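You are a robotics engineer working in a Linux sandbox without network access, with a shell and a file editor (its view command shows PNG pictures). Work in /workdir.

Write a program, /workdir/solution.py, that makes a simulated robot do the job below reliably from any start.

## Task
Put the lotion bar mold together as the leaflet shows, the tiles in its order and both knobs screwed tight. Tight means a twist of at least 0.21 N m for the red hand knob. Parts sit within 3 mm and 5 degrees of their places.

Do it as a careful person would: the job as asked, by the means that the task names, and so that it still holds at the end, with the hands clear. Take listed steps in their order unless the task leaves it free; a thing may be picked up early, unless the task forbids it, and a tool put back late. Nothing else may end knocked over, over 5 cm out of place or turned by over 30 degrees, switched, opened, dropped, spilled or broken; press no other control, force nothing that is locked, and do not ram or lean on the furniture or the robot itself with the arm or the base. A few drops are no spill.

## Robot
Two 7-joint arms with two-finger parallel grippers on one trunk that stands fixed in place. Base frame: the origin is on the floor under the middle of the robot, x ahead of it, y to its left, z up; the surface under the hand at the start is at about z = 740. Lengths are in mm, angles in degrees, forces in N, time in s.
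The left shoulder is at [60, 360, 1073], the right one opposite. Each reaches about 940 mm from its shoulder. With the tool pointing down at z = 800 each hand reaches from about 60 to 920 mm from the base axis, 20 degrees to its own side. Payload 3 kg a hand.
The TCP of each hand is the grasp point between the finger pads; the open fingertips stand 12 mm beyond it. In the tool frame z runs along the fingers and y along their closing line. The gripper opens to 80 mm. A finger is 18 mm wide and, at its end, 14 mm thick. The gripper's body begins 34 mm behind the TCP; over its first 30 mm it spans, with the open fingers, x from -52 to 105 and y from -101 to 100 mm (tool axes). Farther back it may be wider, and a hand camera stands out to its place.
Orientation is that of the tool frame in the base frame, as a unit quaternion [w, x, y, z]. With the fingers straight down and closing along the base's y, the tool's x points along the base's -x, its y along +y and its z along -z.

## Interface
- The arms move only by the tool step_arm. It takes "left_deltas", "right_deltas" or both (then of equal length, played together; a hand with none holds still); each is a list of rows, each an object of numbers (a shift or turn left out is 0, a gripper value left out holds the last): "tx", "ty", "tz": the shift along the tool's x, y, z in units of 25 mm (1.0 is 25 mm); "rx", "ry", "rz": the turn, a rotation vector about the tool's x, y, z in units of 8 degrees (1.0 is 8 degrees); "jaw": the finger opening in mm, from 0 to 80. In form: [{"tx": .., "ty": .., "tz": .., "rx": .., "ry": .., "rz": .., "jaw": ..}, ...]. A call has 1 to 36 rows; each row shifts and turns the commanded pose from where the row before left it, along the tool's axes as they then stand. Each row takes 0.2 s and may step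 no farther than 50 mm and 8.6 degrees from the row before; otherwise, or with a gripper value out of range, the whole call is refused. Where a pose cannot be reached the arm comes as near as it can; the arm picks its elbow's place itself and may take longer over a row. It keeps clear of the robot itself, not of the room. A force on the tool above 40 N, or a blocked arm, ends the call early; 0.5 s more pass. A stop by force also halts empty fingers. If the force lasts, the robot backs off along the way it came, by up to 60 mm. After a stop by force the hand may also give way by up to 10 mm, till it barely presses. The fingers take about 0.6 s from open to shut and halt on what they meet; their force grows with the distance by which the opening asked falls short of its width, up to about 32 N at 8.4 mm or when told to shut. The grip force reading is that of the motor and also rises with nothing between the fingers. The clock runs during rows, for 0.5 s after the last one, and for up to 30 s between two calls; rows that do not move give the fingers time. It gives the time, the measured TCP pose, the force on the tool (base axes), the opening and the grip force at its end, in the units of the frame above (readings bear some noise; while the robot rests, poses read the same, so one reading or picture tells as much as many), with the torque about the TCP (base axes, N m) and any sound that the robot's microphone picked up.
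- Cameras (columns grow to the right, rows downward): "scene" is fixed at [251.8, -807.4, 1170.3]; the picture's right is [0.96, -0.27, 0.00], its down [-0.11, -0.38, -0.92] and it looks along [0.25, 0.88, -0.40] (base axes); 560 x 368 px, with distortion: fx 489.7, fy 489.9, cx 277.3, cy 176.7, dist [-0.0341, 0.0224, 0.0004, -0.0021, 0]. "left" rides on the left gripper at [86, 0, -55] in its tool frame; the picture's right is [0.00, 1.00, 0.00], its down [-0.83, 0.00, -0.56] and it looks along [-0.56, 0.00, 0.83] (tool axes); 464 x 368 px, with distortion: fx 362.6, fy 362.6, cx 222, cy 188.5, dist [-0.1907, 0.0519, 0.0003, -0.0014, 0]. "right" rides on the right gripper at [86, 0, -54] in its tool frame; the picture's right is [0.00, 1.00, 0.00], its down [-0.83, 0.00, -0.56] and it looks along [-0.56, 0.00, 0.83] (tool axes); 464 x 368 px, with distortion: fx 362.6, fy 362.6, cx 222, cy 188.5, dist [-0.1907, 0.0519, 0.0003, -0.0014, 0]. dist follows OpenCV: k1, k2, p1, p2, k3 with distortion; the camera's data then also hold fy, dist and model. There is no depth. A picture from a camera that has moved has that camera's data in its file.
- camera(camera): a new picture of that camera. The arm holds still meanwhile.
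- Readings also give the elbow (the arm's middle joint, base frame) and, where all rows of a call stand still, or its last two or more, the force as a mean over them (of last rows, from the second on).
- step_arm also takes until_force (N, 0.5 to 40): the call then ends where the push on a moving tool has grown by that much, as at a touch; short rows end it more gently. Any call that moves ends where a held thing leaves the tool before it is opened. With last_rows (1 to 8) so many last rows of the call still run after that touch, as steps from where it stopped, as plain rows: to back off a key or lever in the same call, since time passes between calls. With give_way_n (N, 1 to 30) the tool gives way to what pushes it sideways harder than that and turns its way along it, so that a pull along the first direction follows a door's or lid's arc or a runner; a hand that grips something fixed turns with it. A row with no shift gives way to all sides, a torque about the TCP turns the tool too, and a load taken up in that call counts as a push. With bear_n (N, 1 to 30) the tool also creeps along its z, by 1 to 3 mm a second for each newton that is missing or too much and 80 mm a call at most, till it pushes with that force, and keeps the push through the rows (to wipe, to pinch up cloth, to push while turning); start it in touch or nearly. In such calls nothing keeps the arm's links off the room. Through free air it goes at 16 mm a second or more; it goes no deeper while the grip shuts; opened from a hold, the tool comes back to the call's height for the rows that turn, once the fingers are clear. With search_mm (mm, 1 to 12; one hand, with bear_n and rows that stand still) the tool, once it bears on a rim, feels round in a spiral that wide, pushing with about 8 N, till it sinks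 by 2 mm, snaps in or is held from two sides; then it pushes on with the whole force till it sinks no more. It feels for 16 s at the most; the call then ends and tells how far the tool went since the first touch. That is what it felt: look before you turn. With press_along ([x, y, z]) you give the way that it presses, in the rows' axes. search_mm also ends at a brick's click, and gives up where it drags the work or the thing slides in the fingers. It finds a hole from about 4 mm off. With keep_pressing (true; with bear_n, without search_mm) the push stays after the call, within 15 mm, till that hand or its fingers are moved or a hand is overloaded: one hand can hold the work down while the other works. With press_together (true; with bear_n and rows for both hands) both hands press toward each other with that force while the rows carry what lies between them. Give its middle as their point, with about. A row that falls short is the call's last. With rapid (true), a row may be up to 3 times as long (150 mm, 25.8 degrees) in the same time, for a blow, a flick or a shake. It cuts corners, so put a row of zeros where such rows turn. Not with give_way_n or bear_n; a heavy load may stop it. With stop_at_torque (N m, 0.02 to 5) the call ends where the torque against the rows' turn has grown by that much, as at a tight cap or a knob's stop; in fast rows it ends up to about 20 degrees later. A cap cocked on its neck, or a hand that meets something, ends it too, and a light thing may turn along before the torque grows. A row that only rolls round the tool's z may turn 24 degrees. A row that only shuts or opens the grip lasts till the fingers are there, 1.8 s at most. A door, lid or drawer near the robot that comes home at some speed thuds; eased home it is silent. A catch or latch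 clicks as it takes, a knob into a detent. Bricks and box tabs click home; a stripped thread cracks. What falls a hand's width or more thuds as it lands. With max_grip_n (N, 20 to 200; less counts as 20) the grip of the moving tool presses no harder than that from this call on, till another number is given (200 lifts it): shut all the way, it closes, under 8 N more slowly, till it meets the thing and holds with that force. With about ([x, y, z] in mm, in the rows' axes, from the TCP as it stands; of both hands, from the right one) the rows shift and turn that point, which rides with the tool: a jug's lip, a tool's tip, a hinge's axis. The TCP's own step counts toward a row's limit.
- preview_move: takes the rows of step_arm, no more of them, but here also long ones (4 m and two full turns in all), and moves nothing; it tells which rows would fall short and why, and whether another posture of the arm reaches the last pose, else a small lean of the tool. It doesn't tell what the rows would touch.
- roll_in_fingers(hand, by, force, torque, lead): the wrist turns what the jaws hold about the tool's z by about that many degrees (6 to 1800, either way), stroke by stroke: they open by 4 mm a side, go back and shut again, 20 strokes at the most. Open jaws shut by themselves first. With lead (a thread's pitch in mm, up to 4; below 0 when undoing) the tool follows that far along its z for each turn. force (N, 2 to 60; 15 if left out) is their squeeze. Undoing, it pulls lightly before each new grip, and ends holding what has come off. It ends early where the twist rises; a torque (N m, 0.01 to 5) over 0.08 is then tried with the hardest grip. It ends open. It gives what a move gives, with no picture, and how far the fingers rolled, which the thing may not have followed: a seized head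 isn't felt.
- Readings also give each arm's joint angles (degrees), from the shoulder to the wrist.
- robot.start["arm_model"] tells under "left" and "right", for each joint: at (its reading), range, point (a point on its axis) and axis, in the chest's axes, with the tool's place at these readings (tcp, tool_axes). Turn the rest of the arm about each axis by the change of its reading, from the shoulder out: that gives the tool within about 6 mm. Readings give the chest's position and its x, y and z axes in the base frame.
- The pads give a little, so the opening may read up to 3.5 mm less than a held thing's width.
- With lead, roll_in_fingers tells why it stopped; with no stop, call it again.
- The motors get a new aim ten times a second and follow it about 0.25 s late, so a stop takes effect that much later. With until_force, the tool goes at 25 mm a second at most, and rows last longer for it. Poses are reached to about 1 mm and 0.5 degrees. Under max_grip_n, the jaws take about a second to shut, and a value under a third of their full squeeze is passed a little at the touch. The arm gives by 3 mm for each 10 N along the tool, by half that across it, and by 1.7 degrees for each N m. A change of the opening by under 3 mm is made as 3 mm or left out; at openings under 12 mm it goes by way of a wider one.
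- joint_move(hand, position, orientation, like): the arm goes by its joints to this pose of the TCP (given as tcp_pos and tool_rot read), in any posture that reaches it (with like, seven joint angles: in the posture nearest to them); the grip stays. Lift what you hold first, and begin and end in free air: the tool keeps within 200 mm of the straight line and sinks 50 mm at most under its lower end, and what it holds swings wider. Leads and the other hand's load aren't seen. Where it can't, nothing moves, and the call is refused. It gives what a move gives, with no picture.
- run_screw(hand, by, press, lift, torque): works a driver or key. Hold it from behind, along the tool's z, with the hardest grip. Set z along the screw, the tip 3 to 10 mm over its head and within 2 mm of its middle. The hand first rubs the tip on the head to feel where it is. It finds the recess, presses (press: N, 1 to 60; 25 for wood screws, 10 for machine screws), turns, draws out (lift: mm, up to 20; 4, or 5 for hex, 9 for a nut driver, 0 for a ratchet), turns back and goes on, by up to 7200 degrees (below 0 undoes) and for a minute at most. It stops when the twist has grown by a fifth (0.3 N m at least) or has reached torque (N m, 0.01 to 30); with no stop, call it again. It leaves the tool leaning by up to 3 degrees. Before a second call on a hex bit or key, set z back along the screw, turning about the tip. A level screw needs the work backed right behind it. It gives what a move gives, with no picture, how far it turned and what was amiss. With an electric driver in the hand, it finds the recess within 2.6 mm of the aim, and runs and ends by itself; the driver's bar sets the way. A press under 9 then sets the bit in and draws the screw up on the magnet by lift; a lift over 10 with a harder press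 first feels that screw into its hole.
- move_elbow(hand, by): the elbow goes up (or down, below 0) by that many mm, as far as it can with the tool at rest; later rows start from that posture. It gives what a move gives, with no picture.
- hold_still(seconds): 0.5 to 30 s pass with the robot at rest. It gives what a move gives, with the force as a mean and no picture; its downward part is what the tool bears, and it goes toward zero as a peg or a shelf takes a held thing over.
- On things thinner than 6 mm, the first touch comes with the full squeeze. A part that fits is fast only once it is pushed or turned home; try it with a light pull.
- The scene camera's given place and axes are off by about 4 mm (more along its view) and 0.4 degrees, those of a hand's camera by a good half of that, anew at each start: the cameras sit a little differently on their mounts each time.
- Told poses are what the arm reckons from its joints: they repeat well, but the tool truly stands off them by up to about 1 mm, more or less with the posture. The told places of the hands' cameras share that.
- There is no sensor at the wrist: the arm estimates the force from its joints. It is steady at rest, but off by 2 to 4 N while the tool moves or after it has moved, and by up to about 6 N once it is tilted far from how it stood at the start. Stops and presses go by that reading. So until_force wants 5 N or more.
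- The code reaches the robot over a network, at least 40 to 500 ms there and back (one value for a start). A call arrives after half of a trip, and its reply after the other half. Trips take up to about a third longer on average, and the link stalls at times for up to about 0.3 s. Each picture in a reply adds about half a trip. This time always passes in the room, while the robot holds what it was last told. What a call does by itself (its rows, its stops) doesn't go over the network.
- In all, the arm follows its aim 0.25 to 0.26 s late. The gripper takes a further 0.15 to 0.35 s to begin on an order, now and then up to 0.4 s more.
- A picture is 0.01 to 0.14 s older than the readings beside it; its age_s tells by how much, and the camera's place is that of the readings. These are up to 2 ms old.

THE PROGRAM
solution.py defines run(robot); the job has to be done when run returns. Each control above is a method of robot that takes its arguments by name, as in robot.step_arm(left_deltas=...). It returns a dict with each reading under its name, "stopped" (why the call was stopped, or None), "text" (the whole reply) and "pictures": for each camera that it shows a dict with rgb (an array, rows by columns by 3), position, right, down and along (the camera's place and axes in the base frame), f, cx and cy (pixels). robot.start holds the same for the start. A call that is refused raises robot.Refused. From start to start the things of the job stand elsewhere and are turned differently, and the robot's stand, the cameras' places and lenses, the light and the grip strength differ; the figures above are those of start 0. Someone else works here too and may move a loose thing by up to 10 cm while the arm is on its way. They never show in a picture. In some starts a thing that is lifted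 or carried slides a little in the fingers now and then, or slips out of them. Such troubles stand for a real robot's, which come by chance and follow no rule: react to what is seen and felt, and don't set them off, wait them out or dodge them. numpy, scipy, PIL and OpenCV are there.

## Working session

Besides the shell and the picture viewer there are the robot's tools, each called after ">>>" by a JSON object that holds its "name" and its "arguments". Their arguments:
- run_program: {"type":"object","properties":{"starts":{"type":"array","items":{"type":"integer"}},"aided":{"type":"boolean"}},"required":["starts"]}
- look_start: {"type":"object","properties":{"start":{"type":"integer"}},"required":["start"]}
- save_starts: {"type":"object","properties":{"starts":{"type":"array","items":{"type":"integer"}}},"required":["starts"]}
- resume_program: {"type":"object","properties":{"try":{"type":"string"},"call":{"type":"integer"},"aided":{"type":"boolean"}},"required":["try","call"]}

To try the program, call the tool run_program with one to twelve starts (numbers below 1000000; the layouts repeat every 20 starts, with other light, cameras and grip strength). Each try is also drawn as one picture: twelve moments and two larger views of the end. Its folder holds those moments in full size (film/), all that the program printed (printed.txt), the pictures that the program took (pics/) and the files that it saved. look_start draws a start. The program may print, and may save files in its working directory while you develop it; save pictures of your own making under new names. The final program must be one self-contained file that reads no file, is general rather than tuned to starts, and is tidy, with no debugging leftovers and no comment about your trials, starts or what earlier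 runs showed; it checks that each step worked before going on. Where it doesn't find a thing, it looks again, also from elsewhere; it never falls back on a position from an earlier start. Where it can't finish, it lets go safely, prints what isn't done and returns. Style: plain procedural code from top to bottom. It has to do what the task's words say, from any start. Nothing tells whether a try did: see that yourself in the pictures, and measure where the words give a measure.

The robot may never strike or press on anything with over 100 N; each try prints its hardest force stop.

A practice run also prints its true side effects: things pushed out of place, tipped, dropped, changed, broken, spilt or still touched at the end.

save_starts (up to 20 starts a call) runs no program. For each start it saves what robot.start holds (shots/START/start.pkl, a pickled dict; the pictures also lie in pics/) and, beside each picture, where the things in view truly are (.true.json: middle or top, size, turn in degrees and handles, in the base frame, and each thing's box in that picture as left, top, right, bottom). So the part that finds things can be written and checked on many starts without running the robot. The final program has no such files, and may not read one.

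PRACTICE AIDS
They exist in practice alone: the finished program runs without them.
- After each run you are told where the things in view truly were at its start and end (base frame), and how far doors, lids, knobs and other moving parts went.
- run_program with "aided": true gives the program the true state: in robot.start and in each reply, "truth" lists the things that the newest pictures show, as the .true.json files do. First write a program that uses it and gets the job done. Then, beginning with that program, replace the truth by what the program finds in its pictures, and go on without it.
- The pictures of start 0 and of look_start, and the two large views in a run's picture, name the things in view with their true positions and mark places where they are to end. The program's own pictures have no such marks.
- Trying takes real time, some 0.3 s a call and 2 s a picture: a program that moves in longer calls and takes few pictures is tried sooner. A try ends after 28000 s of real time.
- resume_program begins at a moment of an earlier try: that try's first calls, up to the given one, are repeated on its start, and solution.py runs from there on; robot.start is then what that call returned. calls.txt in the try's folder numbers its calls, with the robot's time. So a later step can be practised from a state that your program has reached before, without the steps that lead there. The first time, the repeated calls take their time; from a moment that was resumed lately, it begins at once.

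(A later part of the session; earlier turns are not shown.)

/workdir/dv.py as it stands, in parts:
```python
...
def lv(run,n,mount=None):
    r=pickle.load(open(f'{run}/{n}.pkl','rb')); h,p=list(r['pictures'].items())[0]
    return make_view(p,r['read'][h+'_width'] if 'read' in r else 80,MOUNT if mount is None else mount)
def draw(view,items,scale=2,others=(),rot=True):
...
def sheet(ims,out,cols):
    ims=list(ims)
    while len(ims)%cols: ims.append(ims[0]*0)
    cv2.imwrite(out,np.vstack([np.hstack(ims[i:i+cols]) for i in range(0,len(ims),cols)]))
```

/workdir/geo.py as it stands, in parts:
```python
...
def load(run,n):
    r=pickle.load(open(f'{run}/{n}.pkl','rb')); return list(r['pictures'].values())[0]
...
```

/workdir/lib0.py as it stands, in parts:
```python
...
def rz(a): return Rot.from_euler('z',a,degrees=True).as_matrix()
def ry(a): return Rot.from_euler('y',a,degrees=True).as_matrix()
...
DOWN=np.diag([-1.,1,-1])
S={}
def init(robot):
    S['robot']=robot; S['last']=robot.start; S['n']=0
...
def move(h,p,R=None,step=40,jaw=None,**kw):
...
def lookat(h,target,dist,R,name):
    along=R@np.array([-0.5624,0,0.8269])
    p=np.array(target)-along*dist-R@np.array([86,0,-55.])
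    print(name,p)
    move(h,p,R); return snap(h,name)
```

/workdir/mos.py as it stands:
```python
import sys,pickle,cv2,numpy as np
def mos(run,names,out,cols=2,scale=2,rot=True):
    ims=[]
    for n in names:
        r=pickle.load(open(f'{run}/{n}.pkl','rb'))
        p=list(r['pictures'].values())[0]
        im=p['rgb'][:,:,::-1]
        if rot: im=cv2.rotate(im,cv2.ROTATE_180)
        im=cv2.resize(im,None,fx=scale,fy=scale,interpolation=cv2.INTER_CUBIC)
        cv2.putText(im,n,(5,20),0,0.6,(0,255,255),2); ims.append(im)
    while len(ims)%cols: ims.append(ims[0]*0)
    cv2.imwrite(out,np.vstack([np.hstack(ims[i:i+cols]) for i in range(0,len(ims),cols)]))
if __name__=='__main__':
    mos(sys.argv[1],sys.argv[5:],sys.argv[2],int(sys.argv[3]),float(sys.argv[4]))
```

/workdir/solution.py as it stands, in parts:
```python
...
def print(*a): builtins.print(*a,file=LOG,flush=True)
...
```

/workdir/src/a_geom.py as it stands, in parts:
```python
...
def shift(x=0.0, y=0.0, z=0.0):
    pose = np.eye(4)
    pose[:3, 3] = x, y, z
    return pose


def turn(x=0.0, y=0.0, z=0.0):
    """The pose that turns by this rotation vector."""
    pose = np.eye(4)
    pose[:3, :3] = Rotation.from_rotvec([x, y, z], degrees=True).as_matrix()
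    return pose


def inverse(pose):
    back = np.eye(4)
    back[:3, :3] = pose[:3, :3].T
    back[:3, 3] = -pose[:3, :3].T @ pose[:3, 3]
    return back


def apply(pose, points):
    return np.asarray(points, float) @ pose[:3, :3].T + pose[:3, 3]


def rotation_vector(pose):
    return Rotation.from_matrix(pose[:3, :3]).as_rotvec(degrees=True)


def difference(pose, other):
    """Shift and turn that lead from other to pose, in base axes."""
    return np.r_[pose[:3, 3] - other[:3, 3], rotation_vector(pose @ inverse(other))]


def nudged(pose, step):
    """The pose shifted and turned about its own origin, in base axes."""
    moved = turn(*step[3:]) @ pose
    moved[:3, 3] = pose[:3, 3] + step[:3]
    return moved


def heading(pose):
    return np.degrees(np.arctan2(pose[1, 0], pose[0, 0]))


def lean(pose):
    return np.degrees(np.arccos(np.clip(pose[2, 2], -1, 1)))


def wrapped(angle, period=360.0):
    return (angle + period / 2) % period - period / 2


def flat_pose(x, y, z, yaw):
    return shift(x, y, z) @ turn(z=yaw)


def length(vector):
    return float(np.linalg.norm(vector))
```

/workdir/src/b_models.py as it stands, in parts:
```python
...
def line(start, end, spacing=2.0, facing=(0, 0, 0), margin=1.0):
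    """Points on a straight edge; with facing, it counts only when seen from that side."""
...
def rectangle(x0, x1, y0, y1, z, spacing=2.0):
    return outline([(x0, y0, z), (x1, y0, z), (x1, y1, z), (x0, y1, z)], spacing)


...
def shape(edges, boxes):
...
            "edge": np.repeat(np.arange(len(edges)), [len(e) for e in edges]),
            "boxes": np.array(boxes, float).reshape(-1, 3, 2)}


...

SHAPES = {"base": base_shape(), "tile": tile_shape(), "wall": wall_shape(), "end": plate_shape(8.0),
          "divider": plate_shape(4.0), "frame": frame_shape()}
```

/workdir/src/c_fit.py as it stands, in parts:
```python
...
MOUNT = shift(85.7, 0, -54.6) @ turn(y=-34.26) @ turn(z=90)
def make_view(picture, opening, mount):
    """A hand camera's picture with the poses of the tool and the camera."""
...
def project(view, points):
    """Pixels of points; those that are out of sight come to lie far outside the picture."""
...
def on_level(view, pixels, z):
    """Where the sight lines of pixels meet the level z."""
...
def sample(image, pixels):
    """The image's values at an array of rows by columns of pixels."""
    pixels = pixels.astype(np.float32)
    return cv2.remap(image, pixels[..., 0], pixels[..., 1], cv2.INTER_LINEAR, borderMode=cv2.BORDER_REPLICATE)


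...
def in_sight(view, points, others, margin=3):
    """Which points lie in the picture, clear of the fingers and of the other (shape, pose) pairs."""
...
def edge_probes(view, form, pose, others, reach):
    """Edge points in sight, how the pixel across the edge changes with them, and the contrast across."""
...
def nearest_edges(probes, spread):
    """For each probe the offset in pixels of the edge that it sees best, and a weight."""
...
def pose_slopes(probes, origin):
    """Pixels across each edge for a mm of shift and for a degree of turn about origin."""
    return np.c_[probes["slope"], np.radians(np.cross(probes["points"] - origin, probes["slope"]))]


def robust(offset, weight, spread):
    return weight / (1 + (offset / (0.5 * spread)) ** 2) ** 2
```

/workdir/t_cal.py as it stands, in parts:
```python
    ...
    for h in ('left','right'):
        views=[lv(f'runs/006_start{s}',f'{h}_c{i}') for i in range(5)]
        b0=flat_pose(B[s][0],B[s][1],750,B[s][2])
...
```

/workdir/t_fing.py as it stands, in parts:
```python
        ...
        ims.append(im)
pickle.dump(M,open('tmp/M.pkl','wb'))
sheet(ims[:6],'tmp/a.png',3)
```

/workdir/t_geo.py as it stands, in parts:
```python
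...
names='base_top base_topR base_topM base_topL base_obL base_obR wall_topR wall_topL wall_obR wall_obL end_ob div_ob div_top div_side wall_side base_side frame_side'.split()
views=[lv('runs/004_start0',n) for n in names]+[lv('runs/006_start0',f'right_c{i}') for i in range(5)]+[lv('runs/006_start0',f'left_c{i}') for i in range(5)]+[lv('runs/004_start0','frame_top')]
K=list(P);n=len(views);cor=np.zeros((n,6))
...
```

View /workdir/tmp/a.png

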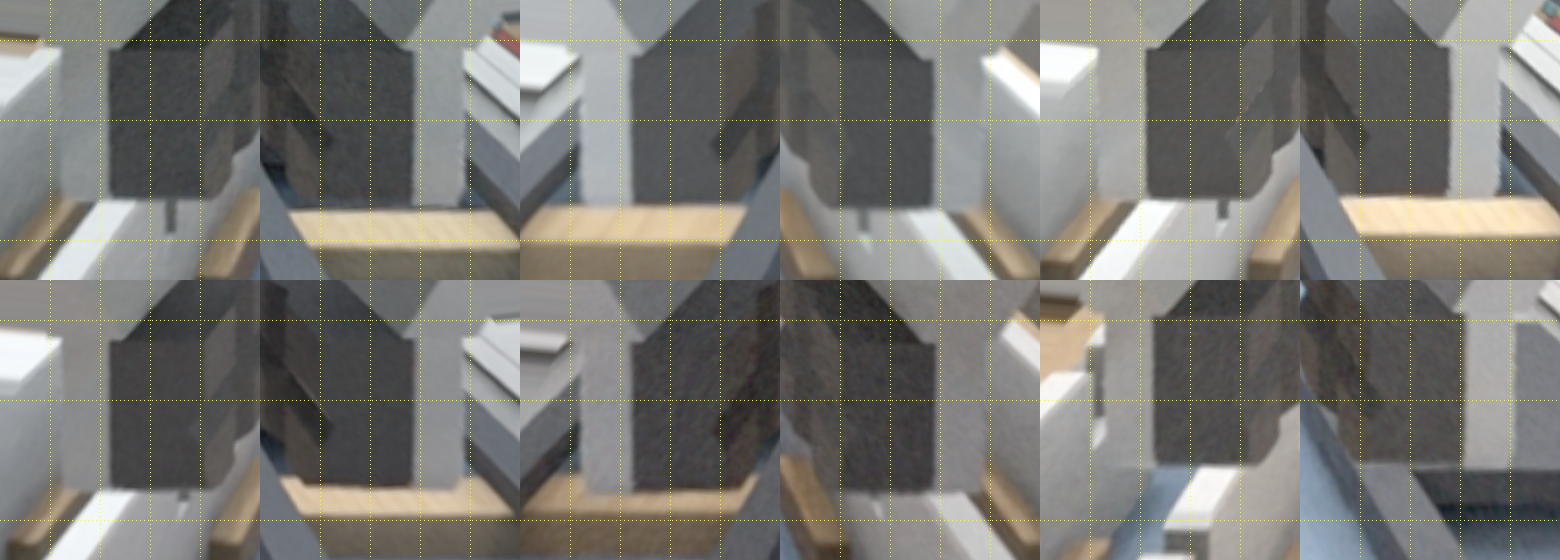

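```bash
cd /workdir; cat > t_fing2.py <<'E'
from t_cal import *
M=pickle.load(open('tmp/M.pkl','rb')); del M[6,'left']
def fshape(p,w):
    h=w/2;e=[]
    for s in (-1,1):
        e+=[line((9,s*(h+p[0]),-6),(9,s*(h+p[1]),8),0.71), line((9,s*(h+2),p[2]),(9,s*(h+13),p[2]),0.71), line((9,s*(h+p[3]),-7.5),(9,s*(h+p[4]),-11.5),0.51)]
    return shape(e,[])
R=[]
for (s,h),m in M.items():
    views=[lv(f'runs/006_start{s}',n,m) for n in [f'{h}_c{i}' for i in range(5)]+[f's{h[0]}1',f's{h[0]}2']]
    p=np.array([9.2,9.2,8.4,7.3,3.3,0])
    for spread in (3,2,1.5,1,1):
        H=np.eye(6)*1e-3;b=np.zeros(6)
        for v in views:
            w=v['opening'];v2=dict(v,opening=500)
            f=fshape(p,w);T=v['tool']@shift(y=p[5])
            pr=edge_probes(v2,f,T,[],7);off,wt=nearest_edges(pr,spread);wt=robust(off,wt,spread)
            J=np.zeros((len(off),6))
            for a in range(5):
                q=p.copy();q[a]+=1e-4;J[:,a]=((((fshape(q,w)['points']-f['points'])/1e-4)[pr['keep']]@T[:3,:3].T)*pr['slope']).sum(1)
            J[:,5]=pr['slope']@T[:3,1]
            H+=J.T@(J*wt[:,None]);b+=J.T@(wt*off)
        p+=np.linalg.solve(H,b)
    print(s,h,p);R.append(p)
print(np.mean(R,0),np.std(R,0))
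E
python3 t_fing2.py
```

```text
0 left [9.27 9.19 8.06 7.62 3.56 0.06]
0 right [9.12 9.03 8.67 6.74 2.79 0.2 ]
1 left [ 9.17  9.08  7.91  7.76  3.86 -0.23]
3 left [9.17 9.11 8.84 6.66 2.51 0.11]
3 right [9.13 9.03 9.19 6.34 2.56 0.34]
6 right [9.1  9.01 8.18 7.37 3.29 0.06]
[9.16 9.08 8.47 7.08 3.1  0.09] [0.06 0.06 0.46 0.53 0.51 0.17]
```

```bash
cd /workdir
python3 - <<'E'
s=open('src/b_models.py').read()
s=s.replace('''SHAPES = {''','''def finger_marks(opening):
    """Edges on the fingers' sides that face the camera, in the tool frame."""
    edges = []
    for side in (-1, 1):
        for (y0, z0), (y1, z1) in (((9.15, -6), (9.1, 8)), ((2, 8.5), (13, 8.5)), ((7.1, -7.5), (3.1, -11.5))):
            edges.append(line((9, side * (opening / 2 + y0), z0), (9, side * (opening / 2 + y1), z1), 0.6))
    return shape(edges, [])


SHAPES = {''')
open('src/b_models.py','w').write(s)
E
cat >> src/c_fit.py <<'E'
def best_step(views, form, pose, others, search):
    """The step, of those up to search along the shape's own axes, that lays most edges on edges."""
    axes = np.kron(np.eye(2), pose[:3, :3])
    first = [edge_probes(view, form, pose, others, 1) for view in views]
    slopes = np.abs(np.vstack([pose_slopes(probes, pose[:3, 3]) @ axes for probes in first]))
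    if len(slopes) < 10:
        return np.zeros(6)
    sway = np.percentile(slopes, 95, axis=0) * search
    counts = np.ceil(sway / 1.5)
    while np.prod(2 * counts + 1) > 12000:
        counts[counts.argmax()] -= 1
    steps = np.array(list(itertools.product(*[np.linspace(-s, s, 2 * int(n) + 1) * (n > 0)
                                               for s, n in zip(search, counts)])))
    coarseness = max(1.0, (sway / np.maximum(counts, 1)).max())
    reach = int(min(60, (slopes @ search).max())) + 2
    score = np.zeros(len(steps))
    for view in views:
        probes = edge_probes(view, form, pose, others, reach)
        value = ndimage.gaussian_filter1d(probes["contrast"] / (probes["contrast"] + 0.08), coarseness, axis=1)
        for row, slope in zip(value, pose_slopes(probes, pose[:3, 3]) @ axes):
            score += np.interp(steps @ slope, probes["offsets"], row)
    return steps[score.argmax()]


def stepped(pose, step):
    return pose @ shift(*step[:3]) @ turn(*step[3:])


def fit(views, form, guess, others=(), search=None, freedom=(5, 5, 1, 0.2, 0.2, 5)):
    """The pose near guess at which the shape's edges lie on the pictures' edges, and the share that do.

    search and freedom are three shifts and three turns along the shape's own axes: how far
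    to look, and how far the pose is likely to be from the guess.
    """
    pose = guess if search is None else stepped(guess, best_step(views, form, guess, others, np.array(search, float)))
    stiffness = 1 / np.array(freedom, float) ** 2
    share = 0.0
    for spread in (3.0, 2.2, 1.6, 1.2, 1.0, 1.0):
        local = inverse(guess) @ pose
        matrix, pull = np.diag(stiffness), -stiffness * np.r_[local[:3, 3], rotation_vector(local)]
        hits = []
        for view in views:
            probes = edge_probes(view, form, pose, others, int(2 * spread) + 1)
            offset, weight = nearest_edges(probes, spread)
            hits += list((np.abs(offset) < 1.0) & (weight > 0.3))
            weight = 0.5 * robust(offset, weight, spread)
            slopes = pose_slopes(probes, pose[:3, 3]) @ np.kron(np.eye(2), pose[:3, :3])
            matrix = matrix + slopes.T @ (slopes * weight[:, None])
            pull = pull + slopes.T @ (weight * offset)
        if len(hits) < 12:
            return guess, 0.0
        pose, share = stepped(pose, np.linalg.solve(matrix, pull)), float(np.mean(hits))
    return pose, share


def camera_mount(views):
    """Where the camera truly sits on the hand, from pictures of its own open fingers."""
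    alone = [dict(view, tool=shift(z=-1000), camera=MOUNT) for view in views]
    seen, share = fit(alone, finger_marks(views[0]["opening"]), np.eye(4), search=(6, 6, 6, 0, 0, 0),
                      freedom=(4, 4, 4, 0.15, 0.15, 0.15))
    return inverse(seen) @ MOUNT if share > 0.5 else None


E
cat > t_col.py <<'E'
from dv import *
import collections
C=collections.defaultdict(list)
for s in range(20):
    d=pickle.load(open(f'shots/{s}/start.pkl','rb'))
    T={}
    for c in ('scene','right','left'):
        for t in json.load(open(f'shots/{s}/pics/000_{c}.true.json'))['things']: T[(t['name'],tuple(t['centre']))]=t
    for h in ('left','right'):
        v=make_view(d['pictures'][h],80,MOUNT)
        t0=time.time();m=camera_mount([v])
        if s in(0,1,3,6) or m is None: print(s,h,None if m is None else difference(m,MOUNT),round(time.time()-t0,2))
        if m is None: continue
        v=make_view(d['pictures'][h],80,m)
        def add(n,X):
            X=np.array([X],float)
            if in_sight(v,X,[],6)[0]: C[n].append(sample(v['smooth'],project(v,X)[None])[0,0])
        for (n,c),t in T.items():
            P=flat_pose(c[0],c[1],t['foot_top_z'][0],t['yaw'])
            if 'tile' in n: add(n,apply(P,[0,3,12]))
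            if 'knob' in n: add(n,apply(P,[0,8,18]));add(n,apply(P,[0,-8,18]))
            if 'frame' in n: add(n,apply(P,[120,10,8]));add(n,apply(P,[-120,10,8]));add('mat',apply(P,[0,0,-12]));add('mat',apply(P,[-170,50,-12]));add('grey',apply(P,[-250,62,-22]));add('table',apply(P,[-300,130,-22]))
            if 'base' in n: add('wood',apply(P,[135,30,20]));add('wood',apply(P,[-135,-30,20]));add('key',apply(P,[80,0,25]));add('key',apply(P,[-80,0,25]));add('stripe',apply(P,[80,-46,20]));add('stripe',apply(P,[-80,-46,20]))
            if 'end' in n: add('endtop',apply(P,[0,0,38]));add('endside',apply(P,[-4,0,28]))
            if 'divider' in n: add('divtop',apply(P,[0,0,38]));add('divside',apply(P,[-2,0,28]))
            if 'wall' in n: add('walltop',apply(P,[80,0,44]));add('walltop',apply(P,[-80,0,44]))
for n,c in C.items():
    hsv=cv2.cvtColor(np.array(c,np.float32)[None]/255,cv2.COLOR_RGB2HSV)[0]
    if n in('stripe','red hand knob'): hsv[:,0]=wrapped(hsv[:,0])
    print(f'{n:15}',len(c),'H',np.percentile(hsv[:,0],[0,10,50,90,100]).round(),'S',np.percentile(hsv[:,1],[0,10,50,90,100]),'V',np.percentile(hsv[:,2],[0,50,100]))
E
python3 t_col.py
```

```text
0 left [-0.72 -1.41  1.16 -0.08  0.    0.06] 0.02
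0 right [-0.22 -0.34 -0.02 -0.01  0.01  0.01] 0.02
1 left [-0.39  1.1  -0.64 -0.01  0.    0.01] 0.02
1 right [ 1.31  1.24  1.35 -0.01  0.    0.  ] 0.02
3 left [-4.03 -1.93  0.7  -0.02  0.    0.02] 0.02
3 right [ 1.01  1.8  -2.81  0.    0.   -0.01] 0.02
6 left [-5.74 -3.09  0.39  0.06  0.   -0.05] 0.02
6 right [-0.67 -2.37 -0.45  0.04  0.   -0.03] 0.02
flower tile     15 H [253. 254. 259. 263. 266.] S [0.42 0.42 0.44 0.49 0.49] V [0.36 0.58 0.75]
leaf tile       20 H [125. 127. 132. 141. 142.] S [0.38 0.39 0.42 0.45 0.46] V [0.44 0.64 0.76]
stripe tile     14 H [21. 21. 23. 24. 25.] S [0.65 0.66 0.72 0.73 0.74] V [0.52 0.66 0.91]
clamp frame     41 H [  9. 210. 218. 227. 288.] S [0.03 0.06 0.13 0.2  0.23] V [0.24 0.34 0.46]
mat             53 H [ 15. 148. 211. 216. 354.] S [0.01 0.02 0.31 0.39 0.42] V [0.45 0.69 0.95]
grey            20 H [ 19.  32. 170. 221. 256.] S [0.01 0.02 0.04 0.1  0.14] V [0.35 0.56 0.72]
table           20 H [30. 30. 33. 35. 35.] S [0.36 0.37 0.43 0.46 0.48] V [0.48 0.69 0.86]
wood            32 H [29. 30. 32. 34. 36.] S [0.28 0.33 0.4  0.46 0.48] V [0.6  0.72 0.91]
key             31 H [  0.  25.  99. 217. 290.] S [0.   0.   0.02 0.08 0.1 ] V [0.83 0.96 1.  ]
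stripe          25 H [-5. -2.  4. 11. 15.] S [0.37 0.47 0.52 0.59 0.63] V [0.64 0.73 0.9 ]
walltop         25 H [  6.  24. 193. 213. 254.] S [0.   0.   0.02 0.06 0.07] V [0.72 0.91 1.  ]
endtop          24 H [183. 187. 191. 193. 195.] S [0.39 0.42 0.48 0.54 0.57] V [0.4  0.53 0.76]
endside         24 H [178. 187. 190. 194. 197.] S [0.32 0.39 0.53 0.6  0.62] V [0.12 0.18 0.3 ]
divtop          60 H [  4.  32. 213. 220. 224.] S [0.01 0.05 0.13 0.17 0.18] V [0.21 0.48 0.9 ]
divside         58 H [ 13.  25. 214. 235. 360.] S [0.01 0.03 0.1  0.15 0.23] V [0.12 0.19 0.67]
honeycomb tile  17 H [42. 43. 46. 48. 49.] S [0.57 0.57 0.63 0.65 0.7 ] V [0.62 0.84 0.99]
star tile       13 H [324. 327. 339. 343. 345.] S [0.32 0.32 0.36 0.39 0.42] V [0.54 0.71 0.9 ]
red hand knob   14 H [-9. -3.  1.  2.  3.] S [0.33 0.39 0.53 0.6  0.69] V [0.58 0.71 0.84]
```

```bash
cd /workdir; sed -i 's/search=(6, 6, 6, 0, 0, 0)/search=(8, 8, 8, 0, 0, 0)/' src/c_fit.py
python3 - <<'E'
from dv import *
from scipy.optimize import least_squares
v=lv('runs/003_start0','leaf_all',nudged(MOUNT,np.array([-.2,-.3,0,0,0,0])))
def px(x,y): return np.array([463-((x+.5)/2.5-.5),367-((y+.5)/2.5-.5)])
print(on_level(v,[px(172,697),px(1027,695)],741))
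d=pickle.load(open('shots/8/start.pkl','rb'))
def shp(W,H): return shape(rectangle(-W/2,W/2,0,H,0,4.13),[])
b=on_level(v,[px(172,697),px(1027,695)],741);c=b.mean(0);W=length(b[0]-b[1])
views=[v]+[lv('runs/003_start0',f'leaf_{i}_{j}') for i in range(3) for j in (0,3)]+[lv('runs/006_start0',n) for n in ('sr1','sr2')]
best=[]
for t in (45,50,55,60,65):
    T,s=fit(views,shape(rectangle(-W/2,W/2,0,270,0,4)[:2]+rectangle(-W/2,W/2,0,270,0,4)[3:],[]),flat_pose(*c,-90)@turn(x=t),search=(4,4,4,3,0,0),freedom=(5,5,5,5,1,1))
    best.append((s,t,T))
s,t,T=max(best,key=lambda b:b[0]);print(s,W,T[:3,3],lean(T),heading(T))
A=np.arange(-190,190,0.4);Bv=np.arange(290,-10,-0.4)
im=sample(v['rgb'],project(v,apply(T,np.stack(np.broadcast_arrays(A[None],Bv[:,None],0.),-1)))).astype(np.uint8)[:,:,::-1].copy()
for g in range(-180,190,20): x=np.abs(A-g).argmin(); im[::5,x]=(0,0,255); cv2.putText(im,str(g),(x,12),0,0.4,(0,255,255))
for g in range(0,290,20): y=np.abs(Bv-g).argmin(); im[y,::5]=(0,0,255); cv2.putText(im,str(g),(0,y),0,0.4,(0,255,255))
cv2.imwrite('tmp/a.png',im)
for s,n in ((1,'sl1'),(3,'sl1'),(6,'sl1')):
    v=lv(f'runs/006_start{s}',n); hsv=cv2.cvtColor(v['smooth']/255,cv2.COLOR_RGB2HSV)
    m=((np.abs(wrapped(hsv[...,0]))<9)&(hsv[...,1]>.35)).astype(np.uint8)
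    n_,l,st,ce=cv2.connectedComponentsWithStats(m)
    print(s,[(on_level(v,ce[i],755)[0].round(),int(st[i,4])) for i in range(1,n_) if st[i,4]>100])
E
cat lib0.py > solution.py; cat >> solution.py <<'E'
import builtins
def print(*a): pass
def run(robot):
    init(robot); h='left'
    x=robot.start['left_tcp_pos'][1]
    c=np.array([472,338,755.]) if x>400 else np.array([822,312,750.])
    move('right',[400,-380,1080],DOWN)
    if x>400:
        for n,R in (('k0',ry(25)@DOWN),('k1',ry(-15)@DOWN),('k2',rz(-90)@ry(-20)@DOWN),('k3',rz(-180)@ry(-10)@DOWN)):
            move(h,c+[0,0,130],R); lookat(h,c,150,R,n)
    else:
        for n,R in (('k0',rz(-90)@ry(25)@DOWN),('k1',rz(-90)@ry(-20)@DOWN),('k2',rz(-45)@ry(0)@DOWN)):
            move(h,c+[-30,60,160],R); lookat(h,c,170,R,n)
        move(h,[550,346,950],DOWN)
        lookat(h,[519,346,760],130,ry(20)@DOWN,'k3')
E
```

```text
[[ 710.76  155.33  741.  ]
 [ 711.69 -275.24  741.  ]]
0.7497048406139315 430.57154632473987 [708.91 -60.3  739.27] 59.53440193642115 -89.8337905082261
1 [(array([480., 335., 755.]), 349), (array([586., 345., 755.]), 471), (array([616., 173., 755.]), 258)]
3 [(array([524., 190., 755.]), 426), (array([815., 315., 755.]), 357)]
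6 [(array([438., 260., 755.]), 437), (array([522., 152., 755.]), 423)]
```

View /workdir/tmp/a.png

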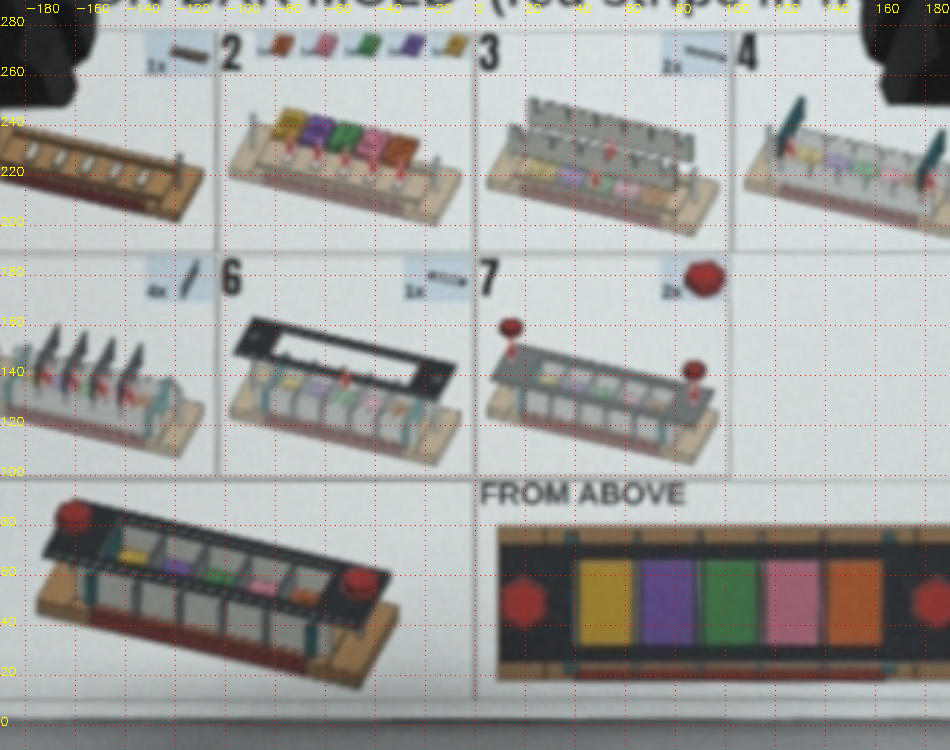

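```bash
cd /workdir && ls && cat build.sh && cat src/a_geom.py src/b_models.py
```

```text
build.sh
dv.py
geo.py
lib0.py
mos.py
pics
runs
sheet.py
shots
solution.py
src
start0
t_cal.py
t_col.py
t_fing.py
t_fing2.py
t_geo.py
tmp
#!/bin/bash
# usage: build.sh [extra files]  -> solution.py
cd /workdir; cat src/[a-z]_*.py "$@" > solution.py
"""Puts the lotion bar mold together: tiles, walls, ends, dividers, clamp frame, knobs.

Lengths are in mm and angles in degrees. A pose is a 4 x 4 matrix. Every part is
found by its colour, and measured by fitting its edges to the hand cameras' pictures.
"""
import itertools

import cv2
import numpy as np
from scipy import ndimage
from scipy.spatial.transform import Rotation


# ---------------------------------------------------------------- poses

def shift(x=0.0, y=0.0, z=0.0):
    pose = np.eye(4)
    pose[:3, 3] = x, y, z
    return pose


def turn(x=0.0, y=0.0, z=0.0):
    """The pose that turns by this rotation vector."""
    pose = np.eye(4)
    pose[:3, :3] = Rotation.from_rotvec([x, y, z], degrees=True).as_matrix()
    return pose


def inverse(pose):
    back = np.eye(4)
    back[:3, :3] = pose[:3, :3].T
    back[:3, 3] = -pose[:3, :3].T @ pose[:3, 3]
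    return back


def apply(pose, points):
    return np.asarray(points, float) @ pose[:3, :3].T + pose[:3, 3]


def rotation_vector(pose):
    return Rotation.from_matrix(pose[:3, :3]).as_rotvec(degrees=True)


def difference(pose, other):
    """Shift and turn that lead from other to pose, in base axes."""
    return np.r_[pose[:3, 3] - other[:3, 3], rotation_vector(pose @ inverse(other))]


def nudged(pose, step):
    """The pose shifted and turned about its own origin, in base axes."""
    moved = turn(*step[3:]) @ pose
    moved[:3, 3] = pose[:3, 3] + step[:3]
    return moved


def heading(pose):
    return np.degrees(np.arctan2(pose[1, 0], pose[0, 0]))


def lean(pose):
    return np.degrees(np.arccos(np.clip(pose[2, 2], -1, 1)))


def wrapped(angle, period=360.0):
    return (angle + period / 2) % period - period / 2


def flat_pose(x, y, z, yaw):
    return shift(x, y, z) @ turn(z=yaw)


def length(vector):
    return float(np.linalg.norm(vector))


# ---------------------------------------------------------------- the parts' shapes
# A shape holds points on its edges, the edges' directions, and boxes that fill it.
# Its origin is the middle of its underside, its x runs along its length.

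BASE_TOP = 20.0
STUD_AT, STUD_TOP = 133.0, 79.0
PITCH = 40.0
WALL_AT, WALL_FOOT, WALL_HEIGHT = 32.0, 14.0, 44.0
END_AT = 102.0
PLATE_HEIGHT = 38.0
MOLD_TOP = BASE_TOP + PLATE_HEIGHT
FRAME_THICK = 8.0
TILE_THICK = 12.0


def line(start, end, spacing=2.0, facing=(0, 0, 0), margin=1.0):
    """Points on a straight edge; with facing, it counts only when seen from that side."""
    start, end = np.array(start, float), np.array(end, float)
    size = length(end - start)
    along = (end - start) / size
    count = max(1, int(round((size - 2 * margin) / spacing)))
    steps = margin + (np.arange(count) + 0.5) * (size - 2 * margin) / count
    return np.c_[start + steps[:, None] * along, np.tile(np.r_[along, facing], (count, 1))]


def outline(corners, spacing=2.0):
    return [line(a, b, spacing) for a, b in zip(corners, corners[1:] + corners[:1])]


def rectangle(x0, x1, y0, y1, z, spacing=2.0):
    return outline([(x0, y0, z), (x1, y0, z), (x1, y1, z), (x0, y1, z)], spacing)


def bevelled(x0, x1, y0, y1, z, bevel, spacing=2.0):
    """The outline of a top with bevelled edges: a bevel's foot where it is seen, else its head."""
    edges = []
    for inset, height, side in ((0, z - bevel, 1), (bevel, z, -1)):
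        a, b, c, d = x0 + inset, x1 - inset, y0 + inset, y1 - inset
        edges += [line((a, y, height), (b, y, height), spacing, (0, side * s, side)) for y, s in ((c, -1), (d, 1))]
        edges += [line((x, c, height), (x, d, height), spacing / 2, (side * s, 0, side)) for x, s in ((a, -1), (b, 1))]
    return edges


def uprights(x0, x1, y0, y1, z0, z1, spacing=2.0):
    return [line((x, y, z0), (x, y, z1), spacing) for x in (x0, x1) for y in (y0, y1)]


def circle(x, y, z, radius, count):
    a = np.arange(count) * 2 * np.pi / count
    return [np.c_[x + radius * np.cos(a), y + radius * np.sin(a), z + 0 * a, -np.sin(a), np.cos(a), np.zeros((count, 4))]]


def shape(edges, boxes):
    samples = np.vstack(edges) if edges else np.zeros((0, 9))
    return {"points": samples[:, :3], "along": samples[:, 3:6], "facing": samples[:, 6:],
            "edge": np.repeat(np.arange(len(edges)), [len(e) for e in edges]),
            "boxes": np.array(boxes, float).reshape(-1, 3, 2)}


def base_shape():
    edges = rectangle(-150.1, 150.1, -50.1, 50.1, BASE_TOP, 3) + [line((-100, -43, BASE_TOP), (100, -43, BASE_TOP), 3)]
    for i in range(-2, 3):
        edges += bevelled(i * PITCH - 7.1, i * PITCH + 7.1, -18.1, 18.1, BASE_TOP + 5, 2.0)
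    studs = [(x - 4, x + 4, -4, 4, BASE_TOP, STUD_TOP) for x in (-STUD_AT, STUD_AT)]
    return shape(edges, [(-150, 150, -50, 50, 0, BASE_TOP)] + studs)


def tile_shape():
    box = (-27, 27, -17, 17)
    edges = rectangle(*box, TILE_THICK) + rectangle(*box, 0) + uprights(*box, 0, TILE_THICK)
    return shape(edges, [box + (0, TILE_THICK)])


def wall_shape():
    ends = [-118, -106.3, -97.7, -62.3, -57.7, -22.3, -17.7]
    ends += [-x for x in reversed(ends)]
    top = WALL_HEIGHT - 1
    edges, boxes = rectangle(-118, 118, -4, 4, 0, 5), [(-118, 118, -4, 4, 0, 25)]
    for x0, x1 in zip(ends[::2], ends[1::2]):
        edges += bevelled(x0, x1, -4, 4, WALL_HEIGHT, 1.0, 2.5) + uprights(x0, x1, -4, 4, 25, top, 3)
        boxes.append((x0, x1, -4, 4, 25, top))
    return shape(edges + uprights(-118, 118, -4, 4, 0, 25), boxes)


def plate_shape(thickness):
    half = thickness / 2
    edges = [line((-46, y, PLATE_HEIGHT), (46, y, PLATE_HEIGHT)) for y in (-half, half)]
    edges += [line((x, -half, PLATE_HEIGHT), (x, half, PLATE_HEIGHT), 0.4) for x in (-46, 46)]
    edges += uprights(-46, 46, -half, half, 1, PLATE_HEIGHT)
    boxes = [(-46, 46, -half, half, 21, PLATE_HEIGHT)]
    for x0, x1 in ((-46, -36.5), (-27.5, 27.5), (36.5, 46)):
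        edges += [line((x0, y, 0.5), (x1, y, 0.5)) for y in (-half, half)]
        boxes.append((x0, x1, -half, half, 0.5, 21))
    for x0, x1 in ((-36.5, -27.5), (27.5, 36.5)):
        edges += uprights(x0, x1, -half, half, 2, 21)
        edges += [line((x0, y, 21), (x1, y, 21)) for y in (-half, half)]
    return shape(edges, boxes)


def frame_shape():
    edges = rectangle(-148, 148, -39, 39, FRAME_THICK, 3) + rectangle(-148, 148, -39, 39, 0, 3)
    edges += rectangle(-100, 100, -27, 27, FRAME_THICK, 3) + rectangle(-100, 100, -27, 27, 0, 3)
    for x in (-STUD_AT, STUD_AT):
        edges += circle(x, 0, FRAME_THICK, 4.5, 20)
    boxes = [(-148, -100, -39, 39), (100, 148, -39, 39), (-100, 100, -39, -27), (-100, 100, 27, 39)]
    return shape(edges, [box + (0, FRAME_THICK) for box in boxes])


def finger_shape(opening):
    """Both fingers in the tool frame, a little larger than they are."""
    half = opening / 2
    boxes = []
    for side in (-1, 1):
        boxes.append((-10, 10, *sorted((side * (half - 0.5), side * (half + 16))), -9, 12.5))
        boxes.append((-12, 12, *sorted((side * (half + 4), side * (half + 28))), -34, -3))
    return shape([], boxes)


def finger_marks(opening):
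    """Edges on the fingers' sides that face the camera, in the tool frame."""
    edges = []
    for side in (-1, 1):
        for (y0, z0), (y1, z1) in (((9.15, -6), (9.1, 8)), ((2, 8.5), (13, 8.5)), ((7.1, -7.5), (3.1, -11.5))):
            edges.append(line((9, side * (opening / 2 + y0), z0), (9, side * (opening / 2 + y1), z1), 0.6))
    return shape(edges, [])


SHAPES = {"base": base_shape(), "tile": tile_shape(), "wall": wall_shape(), "end": plate_shape(8.0),
          "divider": plate_shape(4.0), "frame": frame_shape()}
```

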